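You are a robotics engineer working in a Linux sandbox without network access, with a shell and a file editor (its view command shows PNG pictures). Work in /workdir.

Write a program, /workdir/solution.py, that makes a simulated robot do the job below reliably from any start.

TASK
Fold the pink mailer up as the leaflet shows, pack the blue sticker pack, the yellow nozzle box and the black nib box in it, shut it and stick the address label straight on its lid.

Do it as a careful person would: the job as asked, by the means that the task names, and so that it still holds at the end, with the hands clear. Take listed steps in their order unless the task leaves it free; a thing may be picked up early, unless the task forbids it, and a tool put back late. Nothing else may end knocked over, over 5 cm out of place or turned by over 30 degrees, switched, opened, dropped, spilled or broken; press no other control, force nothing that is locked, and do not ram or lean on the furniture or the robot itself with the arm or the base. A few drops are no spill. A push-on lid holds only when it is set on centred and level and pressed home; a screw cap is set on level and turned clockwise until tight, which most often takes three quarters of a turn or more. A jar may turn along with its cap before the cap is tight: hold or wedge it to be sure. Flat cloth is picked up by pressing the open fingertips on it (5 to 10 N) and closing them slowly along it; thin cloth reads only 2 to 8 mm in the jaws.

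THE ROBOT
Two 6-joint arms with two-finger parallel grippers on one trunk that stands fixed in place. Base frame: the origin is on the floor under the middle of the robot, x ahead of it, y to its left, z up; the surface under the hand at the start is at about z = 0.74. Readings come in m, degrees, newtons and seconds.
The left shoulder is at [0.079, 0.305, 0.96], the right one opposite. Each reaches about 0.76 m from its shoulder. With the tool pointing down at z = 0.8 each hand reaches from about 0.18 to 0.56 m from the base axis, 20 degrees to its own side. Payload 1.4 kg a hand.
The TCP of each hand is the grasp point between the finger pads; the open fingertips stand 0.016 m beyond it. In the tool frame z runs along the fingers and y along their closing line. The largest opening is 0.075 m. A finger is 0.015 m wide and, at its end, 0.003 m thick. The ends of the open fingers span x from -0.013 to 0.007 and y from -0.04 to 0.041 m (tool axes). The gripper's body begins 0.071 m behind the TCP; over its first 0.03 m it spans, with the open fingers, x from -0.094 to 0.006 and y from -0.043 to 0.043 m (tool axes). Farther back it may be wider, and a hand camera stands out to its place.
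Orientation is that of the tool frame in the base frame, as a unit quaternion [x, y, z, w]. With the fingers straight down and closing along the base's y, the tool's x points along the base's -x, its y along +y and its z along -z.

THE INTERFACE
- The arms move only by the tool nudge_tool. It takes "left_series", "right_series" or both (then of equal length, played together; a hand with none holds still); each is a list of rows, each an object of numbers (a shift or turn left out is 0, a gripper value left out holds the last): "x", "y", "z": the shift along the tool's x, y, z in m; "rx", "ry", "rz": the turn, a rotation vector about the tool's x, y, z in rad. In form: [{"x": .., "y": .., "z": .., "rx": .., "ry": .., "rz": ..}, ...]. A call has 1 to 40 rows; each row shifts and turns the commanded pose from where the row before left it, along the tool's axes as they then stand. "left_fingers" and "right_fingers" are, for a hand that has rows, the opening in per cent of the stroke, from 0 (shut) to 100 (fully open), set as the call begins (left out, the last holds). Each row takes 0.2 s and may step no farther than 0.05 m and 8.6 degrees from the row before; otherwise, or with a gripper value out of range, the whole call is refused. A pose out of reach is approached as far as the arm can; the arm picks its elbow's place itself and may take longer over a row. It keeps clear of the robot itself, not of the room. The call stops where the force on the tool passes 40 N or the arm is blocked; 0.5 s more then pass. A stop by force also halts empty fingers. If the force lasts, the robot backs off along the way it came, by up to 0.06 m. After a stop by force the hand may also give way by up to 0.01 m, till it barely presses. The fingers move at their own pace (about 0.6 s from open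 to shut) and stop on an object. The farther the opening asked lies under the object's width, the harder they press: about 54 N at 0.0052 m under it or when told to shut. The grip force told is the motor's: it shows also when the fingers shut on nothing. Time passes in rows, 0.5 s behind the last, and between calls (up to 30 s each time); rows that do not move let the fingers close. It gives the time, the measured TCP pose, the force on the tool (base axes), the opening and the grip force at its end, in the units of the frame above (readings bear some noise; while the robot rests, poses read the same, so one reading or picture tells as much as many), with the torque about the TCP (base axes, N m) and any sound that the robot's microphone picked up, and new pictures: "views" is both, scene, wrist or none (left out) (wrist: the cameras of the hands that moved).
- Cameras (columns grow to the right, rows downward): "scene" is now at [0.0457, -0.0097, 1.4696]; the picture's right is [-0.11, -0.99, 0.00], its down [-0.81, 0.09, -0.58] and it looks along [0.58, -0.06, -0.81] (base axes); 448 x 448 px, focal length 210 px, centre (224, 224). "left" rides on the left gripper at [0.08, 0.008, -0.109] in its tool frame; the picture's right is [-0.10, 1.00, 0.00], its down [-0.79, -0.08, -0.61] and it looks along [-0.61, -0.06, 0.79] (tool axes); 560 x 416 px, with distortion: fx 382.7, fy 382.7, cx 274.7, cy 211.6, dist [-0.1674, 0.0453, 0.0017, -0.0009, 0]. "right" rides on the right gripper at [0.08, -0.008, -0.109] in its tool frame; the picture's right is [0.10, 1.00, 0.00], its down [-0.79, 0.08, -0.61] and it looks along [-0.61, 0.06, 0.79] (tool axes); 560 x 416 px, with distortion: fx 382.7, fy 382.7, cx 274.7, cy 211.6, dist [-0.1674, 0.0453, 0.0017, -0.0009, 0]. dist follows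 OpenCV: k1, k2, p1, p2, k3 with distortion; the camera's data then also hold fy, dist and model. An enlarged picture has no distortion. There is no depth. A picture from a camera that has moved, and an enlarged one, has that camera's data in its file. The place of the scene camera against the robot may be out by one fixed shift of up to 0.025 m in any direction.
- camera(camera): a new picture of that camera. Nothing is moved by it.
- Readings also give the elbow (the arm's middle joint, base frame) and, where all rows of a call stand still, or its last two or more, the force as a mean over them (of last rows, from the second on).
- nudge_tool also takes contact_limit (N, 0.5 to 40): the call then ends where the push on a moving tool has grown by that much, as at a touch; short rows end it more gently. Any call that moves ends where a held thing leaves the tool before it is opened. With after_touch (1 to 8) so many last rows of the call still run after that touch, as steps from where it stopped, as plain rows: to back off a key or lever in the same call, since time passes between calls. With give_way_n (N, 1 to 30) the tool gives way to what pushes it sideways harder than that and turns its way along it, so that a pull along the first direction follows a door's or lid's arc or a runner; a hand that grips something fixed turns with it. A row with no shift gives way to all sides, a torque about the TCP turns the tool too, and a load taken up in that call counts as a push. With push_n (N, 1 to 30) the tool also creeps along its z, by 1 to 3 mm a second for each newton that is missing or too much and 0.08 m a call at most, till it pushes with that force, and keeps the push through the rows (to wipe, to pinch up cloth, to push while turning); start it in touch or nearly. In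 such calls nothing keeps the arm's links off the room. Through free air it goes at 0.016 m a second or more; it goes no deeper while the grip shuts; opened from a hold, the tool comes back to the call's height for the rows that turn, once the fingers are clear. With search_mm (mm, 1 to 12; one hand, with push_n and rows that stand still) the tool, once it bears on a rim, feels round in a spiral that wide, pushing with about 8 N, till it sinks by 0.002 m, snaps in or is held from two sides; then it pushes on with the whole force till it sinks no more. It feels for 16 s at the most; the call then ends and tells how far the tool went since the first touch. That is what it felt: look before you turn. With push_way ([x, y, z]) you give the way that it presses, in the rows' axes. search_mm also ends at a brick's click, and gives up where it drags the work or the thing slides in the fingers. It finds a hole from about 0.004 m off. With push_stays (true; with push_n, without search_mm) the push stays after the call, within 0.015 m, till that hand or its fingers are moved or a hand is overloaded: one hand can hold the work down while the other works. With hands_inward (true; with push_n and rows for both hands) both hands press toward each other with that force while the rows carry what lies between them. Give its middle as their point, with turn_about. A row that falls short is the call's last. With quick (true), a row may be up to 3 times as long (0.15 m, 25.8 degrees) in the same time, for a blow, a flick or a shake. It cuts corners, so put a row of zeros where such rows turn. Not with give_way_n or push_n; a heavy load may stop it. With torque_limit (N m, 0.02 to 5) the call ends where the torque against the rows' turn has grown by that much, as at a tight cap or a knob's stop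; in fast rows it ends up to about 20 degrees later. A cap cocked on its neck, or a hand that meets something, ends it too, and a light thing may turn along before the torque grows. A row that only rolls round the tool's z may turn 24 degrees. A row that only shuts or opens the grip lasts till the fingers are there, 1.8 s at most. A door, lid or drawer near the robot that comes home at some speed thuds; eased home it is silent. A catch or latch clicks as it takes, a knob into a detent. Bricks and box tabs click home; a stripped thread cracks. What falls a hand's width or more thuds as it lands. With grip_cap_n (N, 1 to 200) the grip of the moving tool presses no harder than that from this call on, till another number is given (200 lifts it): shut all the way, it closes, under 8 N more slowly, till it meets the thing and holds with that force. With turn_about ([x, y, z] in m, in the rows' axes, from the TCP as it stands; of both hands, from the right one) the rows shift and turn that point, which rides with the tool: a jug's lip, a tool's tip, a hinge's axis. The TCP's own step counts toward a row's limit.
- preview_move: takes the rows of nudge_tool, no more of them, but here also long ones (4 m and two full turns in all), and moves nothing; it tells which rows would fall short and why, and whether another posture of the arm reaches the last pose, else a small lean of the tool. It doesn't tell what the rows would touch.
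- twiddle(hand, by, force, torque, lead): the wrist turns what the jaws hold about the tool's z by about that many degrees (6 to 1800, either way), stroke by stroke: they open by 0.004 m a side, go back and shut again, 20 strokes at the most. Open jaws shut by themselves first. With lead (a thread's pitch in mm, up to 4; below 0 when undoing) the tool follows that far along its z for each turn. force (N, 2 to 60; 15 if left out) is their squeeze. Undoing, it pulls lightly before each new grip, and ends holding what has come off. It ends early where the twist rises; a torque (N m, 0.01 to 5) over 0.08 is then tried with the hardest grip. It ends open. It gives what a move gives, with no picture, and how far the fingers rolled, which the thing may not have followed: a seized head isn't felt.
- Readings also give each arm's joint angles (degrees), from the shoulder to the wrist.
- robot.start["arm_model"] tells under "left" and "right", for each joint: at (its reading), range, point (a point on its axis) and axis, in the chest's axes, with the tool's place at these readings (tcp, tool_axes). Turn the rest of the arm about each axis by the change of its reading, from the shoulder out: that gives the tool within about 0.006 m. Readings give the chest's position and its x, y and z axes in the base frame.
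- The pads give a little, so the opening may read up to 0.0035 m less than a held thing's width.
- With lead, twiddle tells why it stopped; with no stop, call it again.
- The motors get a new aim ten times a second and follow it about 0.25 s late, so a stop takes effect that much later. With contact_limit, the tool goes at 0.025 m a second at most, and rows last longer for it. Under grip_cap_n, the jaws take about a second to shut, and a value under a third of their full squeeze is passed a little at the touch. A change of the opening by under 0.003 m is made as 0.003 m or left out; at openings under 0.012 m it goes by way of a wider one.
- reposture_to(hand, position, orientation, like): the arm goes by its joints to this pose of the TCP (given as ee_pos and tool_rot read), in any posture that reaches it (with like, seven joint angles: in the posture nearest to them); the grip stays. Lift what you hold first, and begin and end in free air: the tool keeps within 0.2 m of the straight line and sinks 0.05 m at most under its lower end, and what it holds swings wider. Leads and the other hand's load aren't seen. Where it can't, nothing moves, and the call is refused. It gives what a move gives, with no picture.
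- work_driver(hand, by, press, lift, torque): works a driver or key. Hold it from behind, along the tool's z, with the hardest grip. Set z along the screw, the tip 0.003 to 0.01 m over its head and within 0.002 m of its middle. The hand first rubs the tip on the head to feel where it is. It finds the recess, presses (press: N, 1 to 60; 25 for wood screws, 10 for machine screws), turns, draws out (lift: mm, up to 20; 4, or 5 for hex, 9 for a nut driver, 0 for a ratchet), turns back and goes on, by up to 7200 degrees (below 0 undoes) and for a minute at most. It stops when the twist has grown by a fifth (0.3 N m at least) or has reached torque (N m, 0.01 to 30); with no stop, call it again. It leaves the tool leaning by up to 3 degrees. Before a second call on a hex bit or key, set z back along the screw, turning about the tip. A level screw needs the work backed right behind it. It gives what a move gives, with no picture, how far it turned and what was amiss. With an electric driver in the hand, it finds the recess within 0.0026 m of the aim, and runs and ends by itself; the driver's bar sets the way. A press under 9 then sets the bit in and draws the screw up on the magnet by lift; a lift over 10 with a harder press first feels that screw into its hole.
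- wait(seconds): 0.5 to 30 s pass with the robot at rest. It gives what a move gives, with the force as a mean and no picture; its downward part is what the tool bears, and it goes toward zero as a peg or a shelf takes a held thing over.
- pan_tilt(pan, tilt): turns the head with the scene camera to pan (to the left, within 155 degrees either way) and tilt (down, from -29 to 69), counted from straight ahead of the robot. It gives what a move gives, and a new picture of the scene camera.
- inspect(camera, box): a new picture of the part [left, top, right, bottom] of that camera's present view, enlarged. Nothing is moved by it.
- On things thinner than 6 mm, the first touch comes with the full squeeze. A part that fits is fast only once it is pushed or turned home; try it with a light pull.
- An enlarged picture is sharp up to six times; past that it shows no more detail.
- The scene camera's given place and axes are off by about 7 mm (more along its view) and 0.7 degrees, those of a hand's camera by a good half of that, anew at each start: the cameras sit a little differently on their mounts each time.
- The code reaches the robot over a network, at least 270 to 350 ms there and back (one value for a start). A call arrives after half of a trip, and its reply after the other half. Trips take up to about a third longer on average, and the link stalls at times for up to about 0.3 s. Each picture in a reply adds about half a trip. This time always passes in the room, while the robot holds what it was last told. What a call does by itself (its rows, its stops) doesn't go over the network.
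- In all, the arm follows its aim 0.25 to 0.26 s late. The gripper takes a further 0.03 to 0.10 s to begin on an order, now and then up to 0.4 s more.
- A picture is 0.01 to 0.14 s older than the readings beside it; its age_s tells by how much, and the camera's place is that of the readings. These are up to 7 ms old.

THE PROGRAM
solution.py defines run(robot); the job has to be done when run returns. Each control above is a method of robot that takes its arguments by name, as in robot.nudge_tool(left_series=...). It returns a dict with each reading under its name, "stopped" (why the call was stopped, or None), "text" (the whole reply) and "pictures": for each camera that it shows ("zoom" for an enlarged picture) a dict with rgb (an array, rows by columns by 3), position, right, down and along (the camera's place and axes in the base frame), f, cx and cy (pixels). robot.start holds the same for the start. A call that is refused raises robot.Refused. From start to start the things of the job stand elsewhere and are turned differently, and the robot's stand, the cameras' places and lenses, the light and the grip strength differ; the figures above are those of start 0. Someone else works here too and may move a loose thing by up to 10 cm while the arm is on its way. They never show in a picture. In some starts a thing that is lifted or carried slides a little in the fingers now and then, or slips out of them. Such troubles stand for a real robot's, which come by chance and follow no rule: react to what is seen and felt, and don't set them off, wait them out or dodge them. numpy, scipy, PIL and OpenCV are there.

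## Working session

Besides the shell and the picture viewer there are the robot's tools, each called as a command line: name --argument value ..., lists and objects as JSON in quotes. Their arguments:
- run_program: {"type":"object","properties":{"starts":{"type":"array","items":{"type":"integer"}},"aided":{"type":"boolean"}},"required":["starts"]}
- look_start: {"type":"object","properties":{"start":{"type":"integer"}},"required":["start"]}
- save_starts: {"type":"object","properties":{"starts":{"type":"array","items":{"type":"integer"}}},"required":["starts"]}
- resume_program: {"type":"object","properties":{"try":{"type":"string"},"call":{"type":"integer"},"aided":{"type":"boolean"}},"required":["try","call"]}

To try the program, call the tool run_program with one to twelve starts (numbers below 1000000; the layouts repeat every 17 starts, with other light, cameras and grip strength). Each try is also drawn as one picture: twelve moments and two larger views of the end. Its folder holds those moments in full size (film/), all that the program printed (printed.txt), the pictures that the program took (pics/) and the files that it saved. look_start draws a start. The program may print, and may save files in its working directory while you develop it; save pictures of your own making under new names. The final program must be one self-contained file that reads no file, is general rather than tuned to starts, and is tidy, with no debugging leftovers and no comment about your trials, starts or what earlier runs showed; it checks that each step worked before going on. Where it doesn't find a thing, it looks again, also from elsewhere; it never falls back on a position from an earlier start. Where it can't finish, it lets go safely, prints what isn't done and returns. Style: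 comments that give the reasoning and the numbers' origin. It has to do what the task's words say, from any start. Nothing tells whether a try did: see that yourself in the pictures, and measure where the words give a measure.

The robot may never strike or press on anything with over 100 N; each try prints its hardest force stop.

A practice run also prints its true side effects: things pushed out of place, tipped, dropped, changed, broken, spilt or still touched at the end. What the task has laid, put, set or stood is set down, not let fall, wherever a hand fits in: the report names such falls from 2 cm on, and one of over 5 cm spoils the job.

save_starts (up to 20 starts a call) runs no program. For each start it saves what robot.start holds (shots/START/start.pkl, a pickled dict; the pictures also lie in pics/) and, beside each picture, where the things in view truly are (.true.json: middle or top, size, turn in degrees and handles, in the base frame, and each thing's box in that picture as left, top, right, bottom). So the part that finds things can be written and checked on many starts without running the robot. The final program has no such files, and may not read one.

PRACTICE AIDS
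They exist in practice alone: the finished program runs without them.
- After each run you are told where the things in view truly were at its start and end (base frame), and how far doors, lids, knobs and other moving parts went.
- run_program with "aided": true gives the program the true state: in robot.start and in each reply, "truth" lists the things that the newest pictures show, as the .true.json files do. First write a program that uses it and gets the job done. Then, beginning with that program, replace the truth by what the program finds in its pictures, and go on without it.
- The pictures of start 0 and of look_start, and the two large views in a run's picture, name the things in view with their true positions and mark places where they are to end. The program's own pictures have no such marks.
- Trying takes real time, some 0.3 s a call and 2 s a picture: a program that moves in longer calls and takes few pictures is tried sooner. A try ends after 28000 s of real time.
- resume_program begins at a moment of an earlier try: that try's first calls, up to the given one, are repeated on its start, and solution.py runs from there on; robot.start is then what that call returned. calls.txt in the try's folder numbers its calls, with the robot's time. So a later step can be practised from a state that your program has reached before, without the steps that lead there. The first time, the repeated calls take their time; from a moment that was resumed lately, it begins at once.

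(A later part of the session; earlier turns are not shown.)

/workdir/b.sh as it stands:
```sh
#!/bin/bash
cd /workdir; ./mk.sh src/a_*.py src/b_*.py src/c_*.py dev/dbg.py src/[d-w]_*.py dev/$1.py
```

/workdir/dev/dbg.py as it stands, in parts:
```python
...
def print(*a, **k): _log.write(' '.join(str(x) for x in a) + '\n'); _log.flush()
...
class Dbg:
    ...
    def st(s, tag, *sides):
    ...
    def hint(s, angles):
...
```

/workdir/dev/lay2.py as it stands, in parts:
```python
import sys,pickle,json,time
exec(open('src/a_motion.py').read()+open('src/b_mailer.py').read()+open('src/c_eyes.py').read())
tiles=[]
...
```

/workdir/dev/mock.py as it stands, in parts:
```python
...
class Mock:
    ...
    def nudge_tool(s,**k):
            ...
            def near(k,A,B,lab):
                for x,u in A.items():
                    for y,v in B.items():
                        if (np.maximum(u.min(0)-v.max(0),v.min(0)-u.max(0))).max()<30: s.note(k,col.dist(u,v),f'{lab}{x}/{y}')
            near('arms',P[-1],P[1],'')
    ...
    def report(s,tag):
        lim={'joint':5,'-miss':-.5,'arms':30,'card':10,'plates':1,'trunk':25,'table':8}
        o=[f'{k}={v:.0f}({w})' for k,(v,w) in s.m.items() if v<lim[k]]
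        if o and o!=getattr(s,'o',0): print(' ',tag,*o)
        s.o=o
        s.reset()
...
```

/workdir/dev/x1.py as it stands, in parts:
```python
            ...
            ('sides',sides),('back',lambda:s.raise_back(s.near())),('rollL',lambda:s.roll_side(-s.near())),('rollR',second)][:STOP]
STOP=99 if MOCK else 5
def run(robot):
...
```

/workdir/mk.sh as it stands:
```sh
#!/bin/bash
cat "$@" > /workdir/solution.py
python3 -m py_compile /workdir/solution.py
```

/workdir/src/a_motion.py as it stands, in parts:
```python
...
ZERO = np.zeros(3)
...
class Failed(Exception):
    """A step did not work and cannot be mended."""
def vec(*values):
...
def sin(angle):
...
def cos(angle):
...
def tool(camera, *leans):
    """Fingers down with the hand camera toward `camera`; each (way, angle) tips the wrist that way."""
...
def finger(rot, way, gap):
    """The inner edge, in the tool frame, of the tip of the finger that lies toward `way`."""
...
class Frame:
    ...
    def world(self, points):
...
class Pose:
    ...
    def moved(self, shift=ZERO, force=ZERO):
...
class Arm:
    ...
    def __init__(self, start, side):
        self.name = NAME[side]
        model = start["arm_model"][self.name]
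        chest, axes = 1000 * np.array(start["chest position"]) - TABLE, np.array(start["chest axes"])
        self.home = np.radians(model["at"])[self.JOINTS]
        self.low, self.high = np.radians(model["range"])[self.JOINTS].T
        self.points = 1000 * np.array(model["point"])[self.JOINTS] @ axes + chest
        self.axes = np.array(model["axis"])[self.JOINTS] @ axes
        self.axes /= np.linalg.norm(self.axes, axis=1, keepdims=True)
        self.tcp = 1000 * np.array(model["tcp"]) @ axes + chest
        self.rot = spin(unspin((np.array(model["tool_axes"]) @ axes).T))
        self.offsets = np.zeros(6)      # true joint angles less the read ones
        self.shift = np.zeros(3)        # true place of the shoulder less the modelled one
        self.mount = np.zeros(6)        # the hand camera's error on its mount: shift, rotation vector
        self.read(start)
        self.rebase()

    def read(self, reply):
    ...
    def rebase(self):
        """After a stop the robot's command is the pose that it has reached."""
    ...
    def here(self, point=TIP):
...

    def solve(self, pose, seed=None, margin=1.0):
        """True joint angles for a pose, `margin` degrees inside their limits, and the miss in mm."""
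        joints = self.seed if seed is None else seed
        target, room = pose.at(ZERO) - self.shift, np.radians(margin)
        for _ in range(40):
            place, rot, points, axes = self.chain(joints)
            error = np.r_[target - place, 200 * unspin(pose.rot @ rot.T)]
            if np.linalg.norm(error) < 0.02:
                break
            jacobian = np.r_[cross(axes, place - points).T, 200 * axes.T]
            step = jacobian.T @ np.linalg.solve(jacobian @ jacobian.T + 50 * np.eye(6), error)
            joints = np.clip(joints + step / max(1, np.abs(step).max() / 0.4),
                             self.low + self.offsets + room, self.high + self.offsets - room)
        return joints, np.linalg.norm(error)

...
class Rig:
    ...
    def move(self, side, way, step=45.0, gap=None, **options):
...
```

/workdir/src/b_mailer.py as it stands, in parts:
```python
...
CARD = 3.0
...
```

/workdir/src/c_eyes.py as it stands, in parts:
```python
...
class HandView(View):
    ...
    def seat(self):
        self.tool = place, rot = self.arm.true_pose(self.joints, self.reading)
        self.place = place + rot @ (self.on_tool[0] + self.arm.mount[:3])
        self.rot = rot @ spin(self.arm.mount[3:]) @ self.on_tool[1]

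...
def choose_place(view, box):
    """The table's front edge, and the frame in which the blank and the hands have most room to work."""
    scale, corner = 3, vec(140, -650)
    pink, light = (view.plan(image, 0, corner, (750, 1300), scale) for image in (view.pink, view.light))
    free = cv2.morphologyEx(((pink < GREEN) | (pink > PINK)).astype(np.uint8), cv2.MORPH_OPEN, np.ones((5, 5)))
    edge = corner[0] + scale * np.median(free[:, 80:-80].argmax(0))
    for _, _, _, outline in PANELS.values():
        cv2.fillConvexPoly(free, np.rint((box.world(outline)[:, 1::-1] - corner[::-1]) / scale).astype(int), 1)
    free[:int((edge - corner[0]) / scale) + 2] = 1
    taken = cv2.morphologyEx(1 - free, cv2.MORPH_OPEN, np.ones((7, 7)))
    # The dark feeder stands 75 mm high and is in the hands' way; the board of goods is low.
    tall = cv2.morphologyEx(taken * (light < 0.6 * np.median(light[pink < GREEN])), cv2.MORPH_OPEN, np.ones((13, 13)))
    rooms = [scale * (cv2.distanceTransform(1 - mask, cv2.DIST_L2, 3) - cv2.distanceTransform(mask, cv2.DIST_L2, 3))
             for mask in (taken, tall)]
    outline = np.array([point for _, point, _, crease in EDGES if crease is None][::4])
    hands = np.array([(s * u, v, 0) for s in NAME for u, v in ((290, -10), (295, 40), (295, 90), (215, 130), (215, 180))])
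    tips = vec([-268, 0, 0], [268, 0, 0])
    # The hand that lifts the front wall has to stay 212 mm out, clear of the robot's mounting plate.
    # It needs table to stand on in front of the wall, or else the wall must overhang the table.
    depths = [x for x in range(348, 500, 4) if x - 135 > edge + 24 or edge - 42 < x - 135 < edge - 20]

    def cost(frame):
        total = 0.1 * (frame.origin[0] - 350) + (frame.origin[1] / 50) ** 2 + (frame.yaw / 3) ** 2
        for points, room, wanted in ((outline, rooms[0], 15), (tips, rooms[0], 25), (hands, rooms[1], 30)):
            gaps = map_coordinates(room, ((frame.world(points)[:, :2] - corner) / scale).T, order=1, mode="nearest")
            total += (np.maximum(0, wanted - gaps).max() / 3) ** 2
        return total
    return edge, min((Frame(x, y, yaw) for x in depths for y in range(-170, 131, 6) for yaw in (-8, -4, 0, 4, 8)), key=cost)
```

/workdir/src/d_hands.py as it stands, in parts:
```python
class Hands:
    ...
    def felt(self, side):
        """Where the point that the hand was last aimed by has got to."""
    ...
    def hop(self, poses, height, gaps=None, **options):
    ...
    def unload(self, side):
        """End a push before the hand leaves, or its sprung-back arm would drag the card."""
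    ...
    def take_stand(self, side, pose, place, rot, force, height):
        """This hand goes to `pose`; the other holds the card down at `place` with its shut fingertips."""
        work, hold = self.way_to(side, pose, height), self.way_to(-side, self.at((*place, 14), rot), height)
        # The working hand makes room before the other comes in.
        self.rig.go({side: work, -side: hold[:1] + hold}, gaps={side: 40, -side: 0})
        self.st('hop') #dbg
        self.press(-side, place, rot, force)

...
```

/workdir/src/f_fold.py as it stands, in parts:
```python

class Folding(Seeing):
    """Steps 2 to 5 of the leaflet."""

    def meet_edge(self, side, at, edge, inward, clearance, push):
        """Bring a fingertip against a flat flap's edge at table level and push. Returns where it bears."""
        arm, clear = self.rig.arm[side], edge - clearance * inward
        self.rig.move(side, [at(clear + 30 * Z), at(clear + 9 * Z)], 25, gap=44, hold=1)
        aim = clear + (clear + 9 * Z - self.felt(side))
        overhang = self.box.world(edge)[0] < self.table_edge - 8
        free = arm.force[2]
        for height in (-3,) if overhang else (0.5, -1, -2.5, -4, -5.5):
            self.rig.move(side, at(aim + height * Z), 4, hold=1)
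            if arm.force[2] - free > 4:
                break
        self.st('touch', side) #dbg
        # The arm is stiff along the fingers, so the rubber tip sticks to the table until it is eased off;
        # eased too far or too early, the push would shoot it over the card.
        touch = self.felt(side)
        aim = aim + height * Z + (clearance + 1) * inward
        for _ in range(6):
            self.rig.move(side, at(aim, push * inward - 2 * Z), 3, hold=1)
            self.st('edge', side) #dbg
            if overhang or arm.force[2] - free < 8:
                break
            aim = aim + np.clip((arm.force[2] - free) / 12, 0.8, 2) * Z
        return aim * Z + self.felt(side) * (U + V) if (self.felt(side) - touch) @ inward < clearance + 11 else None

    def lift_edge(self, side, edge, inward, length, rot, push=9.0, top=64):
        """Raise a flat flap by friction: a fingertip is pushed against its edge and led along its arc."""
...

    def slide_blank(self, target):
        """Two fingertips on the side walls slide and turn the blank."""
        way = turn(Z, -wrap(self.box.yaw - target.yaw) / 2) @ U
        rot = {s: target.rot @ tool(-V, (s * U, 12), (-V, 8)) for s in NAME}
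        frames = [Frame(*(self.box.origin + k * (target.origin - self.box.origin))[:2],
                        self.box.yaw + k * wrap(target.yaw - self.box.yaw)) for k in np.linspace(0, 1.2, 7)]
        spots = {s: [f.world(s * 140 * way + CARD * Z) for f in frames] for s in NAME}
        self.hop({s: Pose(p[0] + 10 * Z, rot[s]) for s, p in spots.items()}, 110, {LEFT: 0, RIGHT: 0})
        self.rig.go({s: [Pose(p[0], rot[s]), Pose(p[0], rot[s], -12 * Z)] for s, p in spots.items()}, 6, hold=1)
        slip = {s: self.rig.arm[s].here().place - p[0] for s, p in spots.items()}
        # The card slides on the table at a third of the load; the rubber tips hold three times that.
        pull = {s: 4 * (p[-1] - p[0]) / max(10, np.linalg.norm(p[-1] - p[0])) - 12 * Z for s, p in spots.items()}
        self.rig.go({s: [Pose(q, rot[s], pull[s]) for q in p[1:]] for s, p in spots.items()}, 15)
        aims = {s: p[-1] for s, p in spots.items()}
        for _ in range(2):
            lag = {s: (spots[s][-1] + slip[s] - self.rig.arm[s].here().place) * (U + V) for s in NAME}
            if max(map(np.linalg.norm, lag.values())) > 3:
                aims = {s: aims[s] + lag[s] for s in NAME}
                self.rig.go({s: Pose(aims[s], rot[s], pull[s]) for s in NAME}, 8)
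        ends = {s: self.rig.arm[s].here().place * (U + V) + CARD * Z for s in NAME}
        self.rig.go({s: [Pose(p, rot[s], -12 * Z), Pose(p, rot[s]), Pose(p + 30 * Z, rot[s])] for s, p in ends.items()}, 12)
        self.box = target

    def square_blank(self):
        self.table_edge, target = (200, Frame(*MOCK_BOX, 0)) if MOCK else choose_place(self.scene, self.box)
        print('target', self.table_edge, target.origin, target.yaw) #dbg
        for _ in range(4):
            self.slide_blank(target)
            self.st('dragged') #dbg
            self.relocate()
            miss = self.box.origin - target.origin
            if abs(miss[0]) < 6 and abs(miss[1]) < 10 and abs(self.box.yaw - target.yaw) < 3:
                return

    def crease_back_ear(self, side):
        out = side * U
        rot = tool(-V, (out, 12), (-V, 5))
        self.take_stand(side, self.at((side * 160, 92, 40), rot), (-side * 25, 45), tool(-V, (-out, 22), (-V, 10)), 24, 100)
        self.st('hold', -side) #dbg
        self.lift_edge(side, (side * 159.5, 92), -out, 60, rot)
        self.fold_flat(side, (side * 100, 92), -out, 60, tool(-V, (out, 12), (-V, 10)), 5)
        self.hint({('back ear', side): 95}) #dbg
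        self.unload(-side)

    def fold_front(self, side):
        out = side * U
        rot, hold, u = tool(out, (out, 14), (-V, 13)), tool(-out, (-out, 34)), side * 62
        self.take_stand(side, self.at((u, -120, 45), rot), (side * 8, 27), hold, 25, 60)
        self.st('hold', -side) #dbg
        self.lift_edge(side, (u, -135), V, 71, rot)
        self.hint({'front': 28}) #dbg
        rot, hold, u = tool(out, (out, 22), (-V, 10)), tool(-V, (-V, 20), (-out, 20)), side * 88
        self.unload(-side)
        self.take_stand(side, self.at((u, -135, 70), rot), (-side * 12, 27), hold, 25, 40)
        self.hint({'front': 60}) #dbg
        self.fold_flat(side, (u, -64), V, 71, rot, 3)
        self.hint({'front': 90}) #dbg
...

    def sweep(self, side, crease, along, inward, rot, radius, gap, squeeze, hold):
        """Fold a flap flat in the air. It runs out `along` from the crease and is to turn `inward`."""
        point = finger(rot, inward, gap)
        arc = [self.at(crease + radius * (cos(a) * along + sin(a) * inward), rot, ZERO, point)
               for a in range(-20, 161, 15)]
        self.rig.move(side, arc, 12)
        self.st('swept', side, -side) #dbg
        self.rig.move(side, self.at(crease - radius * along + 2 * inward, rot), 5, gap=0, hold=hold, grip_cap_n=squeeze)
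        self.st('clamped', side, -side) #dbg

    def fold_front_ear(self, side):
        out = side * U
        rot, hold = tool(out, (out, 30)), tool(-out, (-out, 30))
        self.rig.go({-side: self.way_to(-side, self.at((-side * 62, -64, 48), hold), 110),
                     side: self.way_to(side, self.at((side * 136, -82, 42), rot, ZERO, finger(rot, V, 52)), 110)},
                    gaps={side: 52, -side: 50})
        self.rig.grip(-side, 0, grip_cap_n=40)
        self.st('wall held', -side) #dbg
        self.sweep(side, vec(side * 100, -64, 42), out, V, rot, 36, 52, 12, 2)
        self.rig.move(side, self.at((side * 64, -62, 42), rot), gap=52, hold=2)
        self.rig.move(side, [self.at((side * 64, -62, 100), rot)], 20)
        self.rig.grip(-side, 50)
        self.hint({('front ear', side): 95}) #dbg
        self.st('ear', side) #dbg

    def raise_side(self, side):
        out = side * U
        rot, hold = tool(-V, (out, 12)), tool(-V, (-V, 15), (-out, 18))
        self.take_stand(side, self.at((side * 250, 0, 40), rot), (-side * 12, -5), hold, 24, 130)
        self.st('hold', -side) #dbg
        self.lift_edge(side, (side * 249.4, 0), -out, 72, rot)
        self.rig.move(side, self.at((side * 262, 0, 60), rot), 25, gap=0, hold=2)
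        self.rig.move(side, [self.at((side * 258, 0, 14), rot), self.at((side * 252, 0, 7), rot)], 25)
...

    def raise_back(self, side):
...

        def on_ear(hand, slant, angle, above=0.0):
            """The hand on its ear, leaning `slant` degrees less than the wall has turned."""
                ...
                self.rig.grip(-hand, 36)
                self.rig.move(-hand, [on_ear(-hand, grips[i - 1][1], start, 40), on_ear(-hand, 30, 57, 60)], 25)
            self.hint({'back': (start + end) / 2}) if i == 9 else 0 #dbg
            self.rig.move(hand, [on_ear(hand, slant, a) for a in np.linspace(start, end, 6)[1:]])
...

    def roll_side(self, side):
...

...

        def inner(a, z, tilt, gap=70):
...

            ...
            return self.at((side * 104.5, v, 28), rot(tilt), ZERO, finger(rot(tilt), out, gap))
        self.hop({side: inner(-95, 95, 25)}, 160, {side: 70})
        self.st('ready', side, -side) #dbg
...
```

```bash
cd /workdir; python3 - <<'EOF'
import re
p='src/a_motion.py'; s=open(p).read()
s=s.replace("""        self.read(start)
        self.rebase()
""","""        self.longer = 0.0               # how much lower the fingertips touch than the camera showed
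        self.read(start)
        self.rebase()
""")
s=s.replace("""    def solve(self, pose""","""    def lengthen(self, error):
        self.longer, self.shift = self.longer + error, self.shift - error * Z
        self.aim = self.aim.moved(-error * Z, self.aim.force)

    def solve(self, pose""")
open(p,'w').write(s)
p='src/c_eyes.py'; s=open(p).read()
s=s.replace("self.place = place + rot @ (self.on_tool[0] + self.arm.mount[:3])","self.place = place + rot @ (self.on_tool[0] + self.arm.mount[:3]) + self.arm.longer * Z")
open(p,'w').write(s)
p='src/f_fold.py'; s=open(p).read()
a=s.index("    def meet_edge"); b=s.index("    def slide_blank")
s=s[:a]+'''    def lift_edge(self, side, edge, inward, length, rot, push=7.0, top=60):
        """Raise a flat flap by friction: a fingertip is pushed against its edge and led along its arc."""
        arm, edge, point = self.rig.arm[side], vec(*edge, 0), finger(rot, -inward, WIDE)

        def at(place, force=ZERO):
            return self.at(place, rot, force, point)

        def arc(angle):
            radial, up = cos(angle) * inward - sin(angle) * Z, sin(angle) * inward + cos(angle) * Z
            return at(start + length * (inward - radial), push * radial + min(angle / 8, 1.5) * up - Z)
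        for clearance in (4, 6, 2.5, 8, 4):
            clear = edge - clearance * inward
            self.rig.move(side, [at(clear + 30 * Z), at(clear + 9 * Z)], 25, gap=WIDE, hold=1)
            aim, free = clear + (clear + 9 * Z - self.felt(side)), arm.force[2]
            for height in (-3,) if self.box.world(edge)[0] < self.table_edge - 8 else (1, -0.5, -2, -3.5, -5):
                self.rig.move(side, at(aim + height * Z), 4, hold=1)
                if arm.force[2] - free > 5:
                    break
            self.st('touch', side) #dbg
            # The rubber tip sticks to the table till its load is nearly gone. Eased off by half a
            # millimetre a row it then slides into the edge; any faster and it shoots over the card.
            start = aim + height * Z + (clearance + 1) * inward
            rises = [*np.arange(0, 3.5, 0.5), 3.6, 4.4, 5.4, 6.6, 8, 10, 13, 17, 22]
            self.rig.move(side, [arc(np.degrees(rise / length)) for rise in rises])
            self.st('22', side, -side) #dbg
            # A tip that has slipped off springs inward by the 17 mm or so that the push bends the arm.
            lifted = (self.felt(side) - edge) @ inward < 13
            if lifted:
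                self.rig.move(side, [arc(a) for a in range(26, top + 1, 6)])
                self.st('top', side, -side) #dbg
            self.rig.move(side, [arm.aim.moved(force=arm.aim.force / 3), arm.aim.moved(self.box.rot @ (8 * Z - 30 * inward))], 12)
            if lifted:
                return
        raise Failed("a flap does not lift off the table")

    def fold_flat(self, side, crease, inward, length, rot, hold):
        """Push a half raised flap over until it lies on the card: only then does it rest upright."""
        crease, radius, point = vec(*crease, CARD), length - 20, finger(rot, -inward, WIDE)

        def at(place, force=ZERO):
            return self.at(crease + place, rot, force, point)

        def on_arc(angle):
            return at(radius * (sin(angle) * Z - cos(angle) * inward))
        # The tip rises with the flap's edge at first: sliding up the pad it would lock by friction.
        self.rig.move(side, [at(height * Z - (length + 8) * inward) for height in (55, 4)], 25, gap=WIDE)
        self.rig.move(side, [at((length * sin(a) - 15) * Z - (length * cos(a) + 2) * inward) for a in range(18, 79, 12)], 10)
        self.st('78', side, -side) #dbg
        self.rig.move(side, [on_arc(a) for a in range(92, 170, 12)] + [at(radius * inward + 3 * Z, -8 * Z)], 10, hold=hold)
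        self.st('flat', side, -side) #dbg
        self.rig.move(side, [on_arc(a) for a in (150, 120, 90)] + [at(height * Z - 25 * inward) for height in (radius, 95)], 25)
        self.st('rest', side) #dbg

'''+s[b:]
s=s.replace('''        slip = {s''','''        if not self.touched:
            # Under this load the middle of the tips reads 2.3 mm over the table when they are on the card.
            for arm in self.rig.arm.values():
                arm.lengthen(np.clip(arm.here().place[2] - 2.3, -4, 4))
                print('longer', round(arm.longer, 1)) #dbg
            self.touched = True
        slip = {s''')
s=s.replace('''        print('target', self''','''        self.touched = False
        print('target', self''')
a=s.index("    def crease_back_ear"); b=s.index("    def sweep")
s=s[:a]+'''    def crease_back_ear(self, side):
        out = side * U
        rot = tool(-V, (out, 8), (-V, 4))
        self.take_stand(side, self.at((side * 130, 92, 40), rot), (-side * 35, 45), tool(-V, (-out, 25), (-V, 10)), 22, 100)
        self.st('hold', -side) #dbg
        self.lift_edge(side, (side * 159.5, 92), -out, 60, rot)
        self.fold_flat(side, (side * 100, 92), -out, 60, tool(-V, (out, 22), (-V, 10)), 5)
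        self.hint({('back ear', side): 95}) #dbg
        self.unload(-side)

    def fold_front(self, side):
        out = side * U
        rot, hold, u = tool(out, (out, 5), (-V, 7)), tool(-V, (-V, 12), (-out, 28)), side * 82
        self.take_stand(side, self.at((u, -105, 45), rot), (-side * 20, 27), hold, 22, 60)
        self.st('hold', -side) #dbg
        self.lift_edge(side, (u, -135), V, 71, rot)
        self.hint({'front': 28}) #dbg
        self.fold_flat(side, (u, -64), V, 71, tool(out, (out, 24), (-V, 9)), 3)
        self.hint({'front': 90}) #dbg
        self.unload(-side)

'''+s[b:]
s=s.replace('''class Folding''','''WIDE = 64.0                             # the opening at which one finger works and the other is clear


class Folding''')
s=s.replace("""        rot, hold = tool(-V, (out, 12)), tool(-V, (-V, 15), (-out, 18))
        self.take_stand(side, self.at((side * 250, 0, 40), rot), (-side * 12, -5), hold, 24, 130)""","""        rot, hold = tool(-V, (out, 8)), tool(-V, (-V, 15), (-out, 18))
        self.take_stand(side, self.at((side * 220, 0, 40), rot), (-side * 12, -5), hold, 22, 130)""")
s=s.replace("""                self.rig.move(-hand, [on_ear(-hand, grips[i - 1][1], start, 40), on_ear(-hand, 30, 57, 60)], 25)
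""","""                aside = on_ear(-hand, 30, 57, 60) if i == 1 else self.at((-hand * 170, 0, 130), tool(-V, (-V, 30), (-hand * U, 20)))
                self.rig.move(-hand, [on_ear(-hand, grips[i - 1][1], start, 40), aside], 25)
""")
s=s.replace("        self.hop({side: inner(-95, 95, 25)}, 160, {side: 70})","        self.hop({side: inner(-125, 75, 25)}, 120, {side: 70})")
open(p,'w').write(s)
p='src/d_hands.py'; s=open(p).read()
s=s.replace("gaps={side: 40, -side: 0}","gaps={side: WIDE, -side: 0}")
open(p,'w').write(s)
p='src/c_eyes.py'; s=open(p).read()
s=s.replace("x - 135 > edge + 24","x - 135 > edge + 18")
open(p,'w').write(s)
p='dev/mock.py'; s=open(p).read()
s=s.replace("'arms':30","'arms':42").replace(".max()<30",".max()<45")
open(p,'w').write(s)
EOF
sed -i 's/STOP=99 if MOCK else 5/STOP=99 if MOCK else 9/' dev/x1.py; ./b.sh x1; python3 dev/mock.py 9 366,-68 | cut -c1-200
```

```text
cal
  view arms=38(f-b/f+b)
drag
target 200 [366. -68.   0.] 0
longer 0.7
longer 0.7
front
  hop arms=41(cam/f-b)
  touch arms=41(cam/plate)
fearL
  wall held plates=0(r:f+b/front)
  swept arms=34(f+b/f-b)
  clamped arms=32(f-b/f+b) plates=0(l:f+b/front)
  ear arms=35(f-b/f+b)
fearR
  wall held arms=31(f-b/f+b) plates=0(l:f+b/front)
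  swept arms=34(f+b/f-b)
  clamped arms=32(f-b/f+b) plates=0(r:f-b/front)
  ear arms=35(f-b/f+b)
bearL
  hop arms=30(f-b/f+b)
  flat arms=38(f-b/plate)
  rest arms=40(f-b/plate)
bearR
  flat arms=38(plate/f+b)
  rest arms=40(plate/f+b)
sides
back
rollL
  0 plates=0(l:f+b/('front ear', -1))
rollR
  0 plates=0(r:f+b/('front ear', 1))
time 303
```

```bash
cd /workdir; python3 - <<'EOF'
p='src/f_fold.py'; s=open(p).read()
s=s.replace("self.at((-side * 62, -64, 48), hold)","self.at((-side * 68, -64, 50), hold)")
s=s.replace("rot, hold = tool(out, (out, 30)), tool(-out, (-out, 30))","rot, hold = tool(out, (out, 33)), tool(-out, (-out, 33))")
open(p,'w').write(s)
EOF
./b.sh x1; python3 dev/mock.py 0 366,-2 | cut -c1-200 | tr '\n' ';'
```

```text
cal;  view arms=38(f-b/f+b);drag;target 200 [366.  -2.   0.] 0;longer 0.7;longer 0.7;  dragged arms=38(m5/m5);front;  hop arms=41(cam/f-b);  touch arms=41(cam/plate);  78 trunk=19(r:f+b/1);fearL;  wall held plates=0(r:f+b/front);  clamped plates=0(l:f+b/front);fearR;  wall held plates=0(l:f+b/front);  clamped plates=0(r:f-b/front);bearL;  flat arms=38(f-b/plate);  rest arms=40(f-b/plate);bearR;  flat arms=38(plate/f+b);  rest arms=40(plate/f+b);sides;back;rollL;  0 plates=0(l:f+b/('front ear', -1));rollR;  0 plates=0(r:f+b/('front ear', 1)) arms=41(m5/m5);  squeezed arms=41(m5/m5) plates=0(r:f+b/('front ear', 1));time 303;
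```

```bash
cd /workdir; sed -i 's/for height in (55, 4)\]/for height in (45, 4)]/; s/tool(out, (out, 24), (-V, 9)), 3)/tool(out, (out, 24), (-V, 6)), 3)/' src/f_fold.py; ./b.sh x1; python3 dev/mock.py 0 366,-2 | grep trunk; python3 dev/mock.py 14 356,-2 | grep trunk; echo ok
```

```text
  hop trunk=21(r:f+b/1) arms=41(cam/f-b)
  78 trunk=13(r:f+b/1)
  24 trunk=25(l:cam/1)
ok
```

```bash
cd /workdir; sed -i 's/range(348, 500, 4)/range(366, 500, 4)/; s/edge - 42 < x - 135 < edge - 20/edge - 42 < x - 135 < edge - 16/' src/c_eyes.py; ./b.sh x1; python3 -c "import ast;ast.parse(open('solution.py').read())"
```

```text
(no output)
```

run_program --starts '[9,14,0]' --aided true

```text
start 9: the program ran to its end; ended at 328 s after 153 calls; force stops 0; side effects: mo box right back ear is still touched; picture: runs/031_start9/film.png
truly, at the start (base frame, m): pink mailer middle [0.432, -0.023, 0.741], turned -64.0 degrees; blue sticker pack middle [0.521, -0.464, 0.756], turned -101.0 degrees; pink mailer inside top [0.435, -0.022, 0.743], turned -64.0 degrees; yellow nozzle box middle [0.605, -0.48, 0.756], turned -101.0 degrees; black nib box middle [0.438, -0.447, 0.756], turned -101.0 degrees; address label middle [0.372, 0.33, 0.815], turned -106.0 degrees; label feeder middle [0.409, 0.319, 0.777], turned -106.0 degrees; pink mailer left inner wall middle [0.339, 0.172, 0.741], turned to 0.0 degrees (shut 90.0, open 0.0); pink mailer left wall top middle [0.355, 0.137, 0.741], turned to 0.0 degrees (shut 90.0, open 0.0); order goods board middle [0.521, -0.464, 0.744], turned -101.0 degrees; pink mailer left outer wall middle [0.372, 0.102, 0.741], turned to 0.0 degrees (shut 90.0, open 0.0); pink mailer left back ear middle [0.465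, 0.135, 0.741], turned to 0.0 degrees (shut 90.0, open 0.0); pink mailer left front ear middle [0.288, 0.05, 0.741], turned to -0.0 degrees (shut 90.0, open 0.0); pink mailer left lid wing middle [0.559, 0.169, 0.741], turned to 0.0 degrees (shut 90.0, open 0.0)
truly, at the end (base frame, m): pink mailer middle [0.39, -0.08, 0.741], turned -85.0 degrees; pink mailer inside top [0.394, -0.079, 0.743], turned -85.0 degrees; yellow nozzle box middle [0.605, -0.48, 0.756], turned -101.0 degrees; black nib box middle [0.438, -0.447, 0.756], turned -101.0 degrees; address label middle [0.372, 0.33, 0.815], turned -106.0 degrees; pink mailer right back ear middle [0.434, -0.176, 0.775], turned to 89.6 degrees (shut 90.0, open 0.0); pink mailer left inner wall middle [0.374, 0.098, 0.821], turned to 23.4 degrees (shut 90.0, open 0.0); pink mailer right outer wall middle [0.403, -0.218, 0.742], turned to 0.1 degrees (shut 90.0, open 0.0); pink mailer right wall top middle [0.407, -0.257, 0.742], turned to 0.6 degrees (shut 90.0, open 0.0); pink mailer left lid wing middle [0.439, 0.044, 0.875], turned to 0.0 degrees (shut 90.0, open 0.0); pink mailer left wall top middle [0.375, 0.082, 0.786], turned to 7.6 degrees (shut 90.0, open 0.0); pink mailer right lid wing middle [0.461, -0.192, 0.875], turned to 0.1 degrees (shut 90.0, open 0.0); pink mailer back wall middle [0.453, -0.074, 0.777], turned to 91.8 degrees (shut 90.0, open 0.0); pink mailer right front ear middle [0.306, -0.217, 0.751], turned to 0.0 degrees (shut 90.0, open 0.0); pink mailer right inner wall middle [0.411, -0.294, 0.748], turned to 10.1 degrees (shut 90.0, open 0.0); pink mailer left outer wall middle [0.378, 0.052, 0.763], turned to 36.8 degrees (shut 90.0, open 0.0)
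truly, parts that move: pink mailer left inner wall turns from 90 (shut) to 0 (open) degrees: 0 at the start, 0 to 50.4 on the way, 23.4 at the end; pink mailer left wall top turns from 90 (shut) to 0 (open) degrees: 0 at the start, 0 to 20.2 on the way, 7.6 at the end; pink mailer left outer wall turns from 90 (shut) to 0 (open) degrees: 0 at the start, 0 to 84.2 on the way, 36.8 at the end; pink mailer left back ear turns from 90 (shut) to 0 (open) degrees: 0 at the start, 0 to 172 on the way, 89.6 at the end; pink mailer left front ear turns from 90 (shut) to 0 (open) degrees: -0 at the start, -0 to 0.1 on the way, 0 at the end; pink mailer left lid wing turns from 90 (shut) to 0 (open) degrees: 0 at the start, 0 to 0 on the way, 0 at the end; pink mailer right front ear turns from 90 (shut) to 0 (open) degrees: -0 at the start, -0 to 0.1 on the way, 0 at the end; pink mailer right inner wall turns from 90 (shut) to 0 (open) degrees: 0 at the start, -0.1 to 34.6 on the way, 10.1 at the end

start 14: the program ran to its end; ended at 280 s after 130 calls; force stops 0; side effects: mo box right back ear is still touched; picture: runs/031_start14/film.png
truly, at the start (base frame, m): pink mailer middle [0.415, 0.064, 0.741], turned -97.0 degrees; blue sticker pack middle [0.549, -0.402, 0.756], turned 63.0 degrees; pink mailer inside top [0.419, 0.063, 0.743], turned -97.0 degrees; yellow nozzle box middle [0.473, -0.364, 0.756], turned 63.0 degrees; black nib box middle [0.624, -0.441, 0.756], turned 63.0 degrees; address label middle [0.474, 0.411, 0.815], turned -117.0 degrees; label feeder middle [0.508, 0.394, 0.777], turned -117.0 degrees; pink mailer left inner wall middle [0.442, 0.278, 0.741], turned to 0.0 degrees (shut 90.0, open 0.0); pink mailer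 left front ear middle [0.334, 0.204, 0.741], turned to -0.0 degrees (shut 90.0, open 0.0); pink mailer left wall top middle [0.437, 0.24, 0.741], turned to 0.0 degrees (shut 90.0, open 0.0); pink mailer left outer wall middle [0.432, 0.202, 0.741], turned to 0.0 degrees (shut 90.0, open 0.0); order goods board middle [0.549, -0.402, 0.744], turned 63.0 degrees; pink mailer left back ear middle [0.529, 0.179, 0.741], turned to 0.0 degrees (shut 90.0, open 0.0); pink mailer front wall middle [0.317, 0.076, 0.741], turned to 0.0 degrees (shut 90.0, open 0.0)
truly, at the end (base frame, m): pink mailer middle [0.375, -0.001, 0.742], turned -89.0 degrees; blue sticker pack middle [0.549, -0.402, 0.756], turned 63.0 degrees; pink mailer inside top [0.379, -0.001, 0.743], turned -89.0 degrees; yellow nozzle box middle [0.473, -0.364, 0.756], turned 63.0 degrees; black nib box middle [0.624, -0.441, 0.756], turned 63.0 degrees; pink mailer right back ear middle [0.411, -0.101, 0.775], turned to 88.4 degrees (shut 90.0, open 0.0); pink mailer left inner wall middle [0.371, 0.176, 0.822], turned to 22.9 degrees (shut 90.0, open 0.0); pink mailer right outer wall middle [0.378, -0.14, 0.744], turned to 4.2 degrees (shut 90.0, open 0.0); pink mailer left lid wing middle [0.431, 0.118, 0.876], turned to 0.0 degrees (shut 90.0, open 0.0); pink mailer right wall top middle [0.379, -0.179, 0.747], turned to 1.8 degrees (shut 90.0, open 0.0); pink mailer right lid wing middle [0.436, -0.119, 0.875], turned to 0.0 degrees (shut 90.0, open 0.0); pink mailer left wall top middle [0.371, 0.162, 0.787], turned to 9.9 degrees (shut 90.0, open 0.0); pink mailer back wall middle [0.437, 0.0, 0.777], turned to 92.1 degrees (shut 90.0, open 0.0); pink mailer right inner wall middle [0.379, -0.212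, 0.765], turned to 24.9 degrees (shut 90.0, open 0.0); pink mailer right front ear middle [0.281, -0.132, 0.753], turned to 0.0 degrees (shut 90.0, open 0.0); pink mailer left outer wall middle [0.372, 0.131, 0.763], turned to 36.4 degrees (shut 90.0, open 0.0)
truly, parts that move: pink mailer left inner wall turns from 90 (shut) to 0 (open) degrees: 0 at the start, 0 to 49.8 on the way, 22.9 at the end; pink mailer left front ear turns from 90 (shut) to 0 (open) degrees: -0 at the start, -0 to 0.1 on the way, 0.1 at the end; pink mailer left wall top turns from 90 (shut) to 0 (open) degrees: 0 at the start, 0 to 24.8 on the way, 9.9 at the end; pink mailer left outer wall turns from 90 (shut) to 0 (open) degrees: 0 at the start, 0 to 82.6 on the way, 36.4 at the end; pink mailer left back ear turns from 90 (shut) to 0 (open) degrees: 0 at the start, 0 to 172 on the way, 90.9 at the end; pink mailer front wall turns from 90 (shut) to 0 (open) degrees: 0 at the start, 0 to 45.2 on the way, 19.5 at the end; pink mailer right inner wall turns from 90 (shut) to 0 (open) degrees: 0 at the start, 0 to 56.8 on the way, 24.9 at the end; pink mailer right wall top turns from 90 (shut) to 0 (open) degrees: 0 at the start, -0.1 to 16.5 on the way, 1.8 at the end

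start 0: the program ran to its end; ended at 102 s after 44 calls; force stops 0; side effects: mo box is still touched; picture: runs/031_start0/film.png
truly, at the start (base frame, m): pink mailer middle [0.367, -0.044, 0.741], turned -120.0 degrees; blue sticker pack middle [0.459, -0.447, 0.756], turned 165.0 degrees; pink mailer inside top [0.371, -0.046, 0.743], turned -120.0 degrees; yellow nozzle box middle [0.436, -0.529, 0.756], turned 165.0 degrees; black nib box middle [0.482, -0.366, 0.756], turned 165.0 degrees; address label middle [0.432, 0.34, 0.815], turned -102.0 degrees; label feeder middle [0.469, 0.331, 0.777], turned -102.0 degrees; pink mailer right inner wall middle [0.258, -0.231, 0.741], turned to 0.0 degrees (shut 90.0, open 0.0); pink mailer right wall top middle [0.277, -0.198, 0.741], turned to 0.0 degrees (shut 90.0, open 0.0); pink mailer right outer wall middle [0.297, -0.164, 0.741], turned to 0.0 degrees (shut 90.0, open 0.0); pink mailer right back ear middle [0.387, -0.205, 0.741], turned to 0.0 degrees (shut 90.0, open 0.0); pink mailer right front ear middle [0.218, -0.106, 0.741], turned to -0.0 degrees (shut 90.0, open 0.0); pink mailer right lid wing middle [0.478, -0.247, 0.741], turned to 0.0 degrees (shut 90.0, open 0.0); pink mailer back wall middle [0.453, -0.095, 0.741], turned to -0.0 degrees (shut 90.0, open 0.0); pink mailer left front ear middle [0.348, 0.116, 0.741], turned to -0.0 degrees (shut 90.0, open 0.0); order goods board middle [0.459, -0.447, 0.744], turned 165.0 degrees
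truly, at the end (base frame, m): pink mailer middle [0.374, 0.011, 0.741], turned -92.0 degrees; blue sticker pack middle [0.459, -0.447, 0.756], turned 165.0 degrees; pink mailer inside top [0.378, 0.011, 0.743], turned -92.0 degrees; yellow nozzle box middle [0.436, -0.529, 0.756], turned 165.0 degrees; black nib box middle [0.482, -0.366, 0.756], turned 165.0 degrees; address label middle [0.432, 0.34, 0.815], turned -102.0 degrees; pink mailer left front ear middle [0.279, 0.142, 0.742], turned to 0.1 degrees (shut 90.0, open 0.0); pink mailer back wall middle [0.473, 0.008, 0.741], turned to 0.0 degrees (shut 90.0, open 0.0); pink mailer front wall middle [0.274, 0.014, 0.742], turned to 0.7 degrees (shut 90.0, open 0.0); pink mailer right outer wall middle [0.37, -0.128, 0.742], turned to 0.1 degrees (shut 90.0, open 0.0); pink mailer right back ear middle [0.468, -0.12, 0.742], turned to 0.2 degrees (shut 90.0, open 0.0); pink mailer right wall top middle [0.369, -0.167, 0.742], turned to 0.8 degrees (shut 90.0, open 0.0); pink mailer left outer wall middle [0.377, 0.15, 0.741], turned to 0.0 degrees (shut 90.0, open 0.0); pink mailer right front ear middle [0.272, -0.115, 0.742], turned to 0.1 degrees (shut 90.0, open 0.0); pink mailer left wall top middle [0.378, 0.189, 0.742], turned to 0.2 degrees (shut 90.0, open 0.0); pink mailer lid middle [0.571, 0.006, 0.742], turned to -0.0 degrees (shut 90.0, open 0.0)
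truly, parts that move: pink mailer right inner wall turns from 90 (shut) to 0 (open) degrees: 0 at the start, 0 to 0.1 on the way, 0.1 at the end; pink mailer right wall top turns from 90 (shut) to 0 (open) degrees: 0 at the start, 0 to 1.1 on the way, 0.8 at the end; pink mailer right outer wall turns from 90 (shut) to 0 (open) degrees: 0 at the start, 0 to 0.2 on the way, 0.1 at the end; pink mailer right back ear turns from 90 (shut) to 0 (open) degrees: 0 at the start, 0 to 0.2 on the way, 0.2 at the end; pink mailer right front ear turns from 90 (shut) to 0 (open) degrees: -0 at the start, -0 to 0.1 on the way, 0.1 at the end; pink mailer right lid wing turns from 90 (shut) to 0 (open) degrees: 0 at the start, 0 to 0 on the way, 0 at the end; pink mailer back wall turns from 90 (shut) to 0 (open) degrees: -0 at the start, -0 to -0 on the way, 0 at the end; pink mailer left front ear turns from 90 (shut) to 0 (open) degrees: -0 at the start, -0 to 0.1 on the way, 0.1 at the end
```

```bash
cd /workdir; for s in 9 14; do echo == $s; tail -n +5 runs/031_start$s/log.txt | grep -v 'hop\|fear\|swept\|clamped\|wall held\| ear [lr]' | cut -c1-150; done;  tail -n +5 runs/031_start0/log.txt | cut -c1-150
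```

```text
== 9
== cal: call 8 t=19
target 200.0 [366. -68.   0.] 0
longer 0.2
longer -1.1
[14] dragged  |2,-0 y2 t0
== drag: call 15 t=40
[18] hold l(-25,22,1.9)F(0,1,18)g0 
[21] touch r(82,-140,1.3)F(0,-3,13)g64 
[22] 22 r(72,-106,22.7)F(-1,0,-2)g64 l(-25,22,1.8)F(-3,-0,16)g0  |0,2 y1 t0
[26] touch r(83,-142,1.0)F(-2,0,16)g64  |0,2 y1 t0
[27] 22 r(74,-109,22.7)F(0,-1,0)g64 l(-25,22,1.8)F(-3,0,16)g0  |0,2 y1 t0
[31] touch r(83,-139,0.9)F(-1,-2,17)g64  |0,2 y1 t0
[32] 22 r(83,-125,19.8)F(1,-3,-6)g64 l(-24,23,1.9)F(-2,-0,16)g0 fW=15 |1,3 y2 t0
[33] top r(80,-95,56.5)F(1,-1,-1)g64 l(-24,24,1.7)F(-2,-0,16)g0 fW=19 |2,6 y3 t0
[36] 78 r(82,-82,57.2)F(1,-2,1)g64 l(-24,25,2.0)F(1,1,13)g0 fW=17 |2,6 y3 t0
[37] flat r(85,-19,4.6)F(1,-3,8)g64 l(-24,25,2.0)F(-0,1,15)g0  |2,6 y3 t0
[38] rest r(80,-90,97.3)F(1,1,-2)g64  |2,6 y3 t0
== front: call 40 t=95
[59] hold r(35,39,1.2)F(2,3,16)g0 
[64] touch l(-163,91,0.7)F(-1,1,9)g64 
[65] 22 l(-153,92,15.7)F(-6,-0,-2)g64 r(35,39,1.2)F(2,1,16)g0 Lbe=12
[66] top l(-137,92,45.0)F(-8,-4,3)g64 r(35,39,1.2)F(1,2,16)g0 Lbe=46
[69] 78 l(-122,92,46.0)F(-4,-4,1)g64 r(35,39,1.2)F(1,1,16)g0 Lbe=64
[70] flat l(-64,91,8.2)F(-4,-2,11)g64 r(35,39,1.2)F(1,1,16)g0 Lbe=172
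[71] rest l(-126,93,95.9)F(-0,-1,-2)g64 Lbe=95
== bearL: call 73 t=167
[76] hold l(-41,42,2.7)F(2,2,13)g0  |3,-0 y0 t0
[80] touch r(164,91,0.0)F(-1,5,7)g64  |3,-0 y0 t0
[81] 22 r(156,92,14.7)F(6,5,-2)g64 l(-41,42,2.6)F(0,0,15)g0 Rbe=12 |3,-0 y0 t0
[82] top r(140,91,44.2)F(7,-0,3)g64 l(-41,42,2.5)F(-0,0,14)g0 Rbe=46 |2,-0 y0 t0
[85] 78 r(117,91,46.0)F(1,5,-1)g64 l(-41,41,2.6)F(-0,-0,15)g0 Rbe=71 |2,-0 y0 t0
[86] flat r(63,89,7.5)F(3,-3,13)g64 l(-40,42,2.5)F(0,0,13)g0 Rbe=172 |2,-0 y0 t0
[87] rest r(125,92,96.8)F(-1,-0,-3)g64 Rbe=94 |2,-0 y0 t0
== bearR: call 89 t=200
[92] hold r(14,-10,2.6)F(2,-0,17)g0  |-2,0 y0 t0
[96] touch l(-254,-1,0.2)F(-1,-1,8)g64  |-2,0 y0 t0
[97] 22 l(-246,-0,16.5)F(-7,1,-2)g64 r(14,-10,2.6)F(2,0,18)g0 Li=4 Lo=2 Lt=4 |-2,0 y0 t0
[98] top l(-223,0,53.7)F(-5,-0,1)g64 r(14,-10,2.6)F(2,-0,16)g0 Li=33 Lo=-0 Lt=18 |-2,0 y0 t0
[101] before l(-253,-1,6.8)F(-2,-2,1)g0 Li=12 Lt=4 |-2,0 y0 t0
[102] 60 l(-167,1,100.3)F(-3,-1,-1)g0 r(14,-10,2.6)F(1,-0,16)g0 Li=44 Lo=32 Lt=19 |-2,0 y0 t0
[103] 110 l(-61,1,103.3)F(-4,-5,3)g0 r(14,-10,2.6)F(2,-0,17)g0 Li=50 Lo=84 |-2,0 y0 t0
[104] rest l(-203,1,158.0)F(1,4,-1)g0 Li=24 Lo=39 Lt=8 |-2,0 y0 t0
[108] hold l(-16,-7,3.3)F(-1,1,20)g0  |2,-0 y0 t0
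[110] touch r(254,-1,1.8)F(-0,-1,8)g64  |2,-0 y0 t0
[111] 22 r(231,-3,18.7)F(-0,1,-2)g64 l(-16,-8,3.3)F(-1,-1,20)g0  |2,-0 y0 t0
[115] touch r(256,-1,1.5)F(-1,-3,7)g64  |2,-0 y0 t0
[116] 22 r(230,-3,18.9)F(1,2,-1)g64 l(-16,-7,3.2)F(-2,-1,19)g0  |2,-0 y0 t0
[120] touch r(252,-1,2.2)F(0,4,6)g64  |2,-0 y0 t0
[121] 22 r(229,-1,18.9)F(1,3,-2)g64 l(-16,-7,3.2)F(-2,-0,19)g0  |2,-0 y0 t0
[126] touch r(258,-1,-0.8)F(-1,-0,7)g64  |2,-0 y0 t0
[127] 22 r(249,-2,16.2)F(7,0,-1)g65 l(-16,-7,3.2)F(-2,0,20)g0 Ri=4 Ro=2 Rt=4 |2,-0 y0 t0
[128] top r(226,-1,54.8)F(8,1,5)g65 l(-16,-7,3.2)F(-1,-1,19)g0 Ri=35 Ro=-0 Rt=15 |2,-0 y0 t0
[131] before r(254,-1,6.2)F(-0,-2,-2)g19 Ri=6 Rt=-1 |2,-0 y0 t0
[132] 60 r(162,-2,102.4)F(-1,-6,0)g0 l(-16,-7,3.2)F(-2,-0,19)g0 Ri=10 Rt=0 |2,-0 y0 t0
[133] 110 r(62,-3,101.5)F(-0,1,1)g0 l(-16,-7,3.2)F(-2,-1,20)g0  |2,-0 y0 t0
[134] rest r(199,-1,160.3)F(1,-0,-1)g0  |2,-0 y0 t0
== sides: call 136 t=299
[139] ear held r(100,100,39.9)F(-1,2,2)g2 Rbe=90
[140] swung r(99,74,54.2)F(1,1,2)g2 Lo=37 bW=32
[142] ear held l(-100,75,54.4)F(-2,-1,-0)g2 Lbe=90
[145] swung l(-100,53,54.8)F(1,1,6)g2 bW=57 |-2,0 y0 t0
[147] ear held r(100,53,55.6)F(0,-1,2)g2  |-2,0 y0 t0
[150] swung r(99,27,42.1)F(0,2,1)g2 bW=92 |-1,4 y0 t0
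== back: call 152 t=327
== 14
== cal: call 8 t=19
target 263.0 [366.  -2.   0.] 0
longer 0.8
longer 0.2
[14] dragged  |-1,1 y-1 t0
== drag: call 15 t=40
[18] hold l(-22,22,3.2)F(-1,2,19)g0 
[20] touch r(83,-139,-3.2)F(0,-1,3)g64 
[21] 22 r(85,-129,16.3)F(4,-6,-4)g65 l(-22,24,3.3)F(-2,1,17)g0 fW=12 |-0,3 y1 t0
[22] top r(88,-106,51.7)F(-0,-3,-2)g65 l(-22,25,3.1)F(-1,0,15)g0 fW=45 |2,6 y2 t0
[25] 78 r(83,-81,57.3)F(0,-1,-1)g64 l(-22,25,3.1)F(-0,1,16)g0 fW=20 |1,6 y2 t0
[26] flat r(87,-18,4.9)F(2,-3,6)g64 l(-22,26,3.1)F(-2,1,14)g0  |2,6 y2 t0
[27] rest r(83,-89,97.5)F(2,-2,-2)g64  |2,6 y2 t0
== front: call 29 t=74
[48] hold r(38,42,1.5)F(-1,2,16)g0 
[53] touch l(-164,92,0.5)F(2,3,9)g64 
[54] 22 l(-154,92,14.8)F(-6,0,-1)g64 r(38,42,1.4)F(0,1,15)g0 Lbe=12
[55] top l(-138,92,44.2)F(-6,-3,3)g64 r(38,42,1.4)F(1,1,16)g0 Lbe=46
[58] 78 l(-119,91,45.7)F(-3,-4,-0)g64 r(38,42,1.4)F(2,1,15)g0 Lbe=66
[59] flat l(-63,89,8.1)F(-2,2,15)g64 r(38,42,1.3)F(2,0,14)g0 Lbe=172
[60] rest l(-126,91,95.6)F(1,7,-1)g64 Lbe=95
== bearL: call 62 t=147
[65] hold l(-36,41,3.2)F(-2,1,17)g0  |2,-0 y0 t0
[70] touch r(164,92,-0.3)F(0,-0,6)g64  |3,-0 y0 t0
[71] 22 r(156,92,14.1)F(6,1,-1)g64 l(-36,41,3.3)F(-2,2,18)g0 Rbe=12 |3,-0 y0 t0
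[72] top r(140,91,43.5)F(8,-2,2)g64 l(-36,41,3.3)F(-1,1,17)g0 Rbe=45 |2,-0 y0 t0
[75] 78 r(119,92,47.3)F(2,-4,-0)g64 l(-36,41,3.3)F(-1,1,17)g0 Rbe=70 |2,-0 y0 t0
[76] flat r(63,91,7.9)F(3,-2,11)g64 l(-36,41,3.2)F(-3,1,16)g0 Rbe=172 |3,-0 y0 t0
[77] rest r(125,94,98.4)F(-1,6,-0)g64 Rbe=94 |3,-0 y0 t0
== bearR: call 79 t=182
[82] hold r(16,-7,2.4)F(0,0,17)g0  |-2,0 y0 t0
[86] touch l(-254,1,-0.6)F(-1,-1,8)g64  |-2,0 y0 t0
[87] 22 l(-247,1,18.0)F(-8,-0,-2)g65 r(15,-8,2.4)F(1,-1,17)g0 Li=5 Lo=2 Lt=5 |-2,0 y0 t0
[88] top l(-220,1,54.7)F(-4,-1,1)g64 r(15,-8,2.4)F(1,-0,17)g0 Li=34 Lo=-0 Lt=20
[91] before l(-254,-0,7.3)F(-2,-2,1)g0 Li=12 Lt=5
[92] 60 l(-166,0,100.3)F(-2,-4,0)g0 r(16,-8,2.6)F(1,-0,16)g0 Li=41 Lo=32 Lt=22
[93] 110 l(-61,0,101.0)F(-2,-4,1)g0 r(16,-8,2.6)F(1,-0,17)g0 Li=50 Lo=83 Lt=25
[94] rest l(-201,-1,159.1)F(1,-0,-2)g0 Li=23 Lo=38 Lt=10
[98] hold l(-14,-9,4.3)F(-0,1,19)g0  |2,1 y1 t0
[103] touch r(253,-0,-1.2)F(1,-3,9)g64  |2,1 y1 t0
[104] 22 r(248,1,16.2)F(7,1,-2)g65 l(-14,-10,4.4)F(-1,0,18)g0 Ri=4 Ro=2 Rt=4 |2,1 y1 t0
[105] top r(226,0,53.1)F(8,1,4)g65 l(-14,-9,4.4)F(0,0,17)g0 Ri=32 Ro=-0 Rt=16 |2,1 y1 t0
[108] before r(254,2,8.2)F(1,4,-2)g25 Ri=8 Rt=-0 |2,1 y1 t0
[109] 60 r(169,1,98.4)F(2,-1,-1)g2 l(-14,-10,4.4)F(-0,-1,17)g0 Ri=57 Ro=22 Rt=16 |2,1 y1 t0
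  !! 110 stopped in row 3 (right hand): the held thing left the tool; the commanded pose is now the measured one
[110] 110 r(145,2,110.5)F(-0,1,-0)g0 l(-10,-7,7.7)F(-1,0,3)g0 Ri=25 Ro=4 Rt=2 |3,1 y1 t0
[111] rest r(199,1,158.8)F(-0,-1,-2)g0  |3,1 y1 t0
== sides: call 113 t=251
[116] ear held r(98,102,39.5)F(3,-3,1)g2 Lo=36 Rbe=89 |-3,-1 y0 t0
[117] swung r(98,75,56.0)F(-1,2,6)g2 bW=33 |-3,-1 y0 t0
[119] ear held l(-101,73,51.1)F(2,2,0)g2 Lbe=92 |-3,-1 y0 t0
[122] swung l(-100,51,52.9)F(3,4,0)g2 bW=57 |-2,-2 y-1 t0
[124] ear held r(98,54,54.4)F(-1,2,0)g2  |-3,-3 y-1 t0
[127] swung r(98,28,42.8)F(1,-2,10)g2 bW=92 |-4,2 y-1 t0
== back: call 129 t=279
== cal: call 8 t=20
target 209.0 [366.  -2.   0.] 0
longer -0.1
longer 2.3
[14] dragged  |-5,0 y-1 t0
== drag: call 15 t=41
[16] hop 
[18] hold r(23,22,2.7)F(2,-0,16)g0 
[21] touch l(-82,-140,0.9)F(-1,-1,8)g64 
[22] 22 l(-75,-110,21.5)F(0,-0,-4)g64 r(23,24,2.5)F(3,0,16)g0  |-1,2 y-1 t0
[25] touch l(-83,-141,1.0)F(-1,-1,10)g64  |-1,2 y-1 t0
[26] 22 l(-75,-108,21.7)F(-0,-1,-1)g64 r(23,24,2.7)F(2,2,16)g0  |-1,3 y-2 t0
[31] touch l(-82,-138,0.7)F(1,-0,13)g64  |-1,3 y-2 t0
[32] 22 l(-74,-109,20.8)F(0,0,-4)g64 r(23,24,2.6)F(2,1,15)g0  |-1,4 y-2 t0
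[36] touch l(-83,-143,0.9)F(0,-2,11)g64  |-1,4 y-2 t0
[37] 22 l(-76,-111,20.5)F(-1,-2,0)g64 r(23,25,2.7)F(3,1,17)g0  |-1,4 y-2 t0
[41] touch l(-81,-139,1.0)F(0,1,7)g64  |-1,4 y-2 t0
[42] 22 l(-73,-110,23.1)F(0,-1,-1)g64 r(23,25,2.7)F(3,0,18)g0  |-1,5 y-3 t0
FAILED a flap does not lift off the table
```

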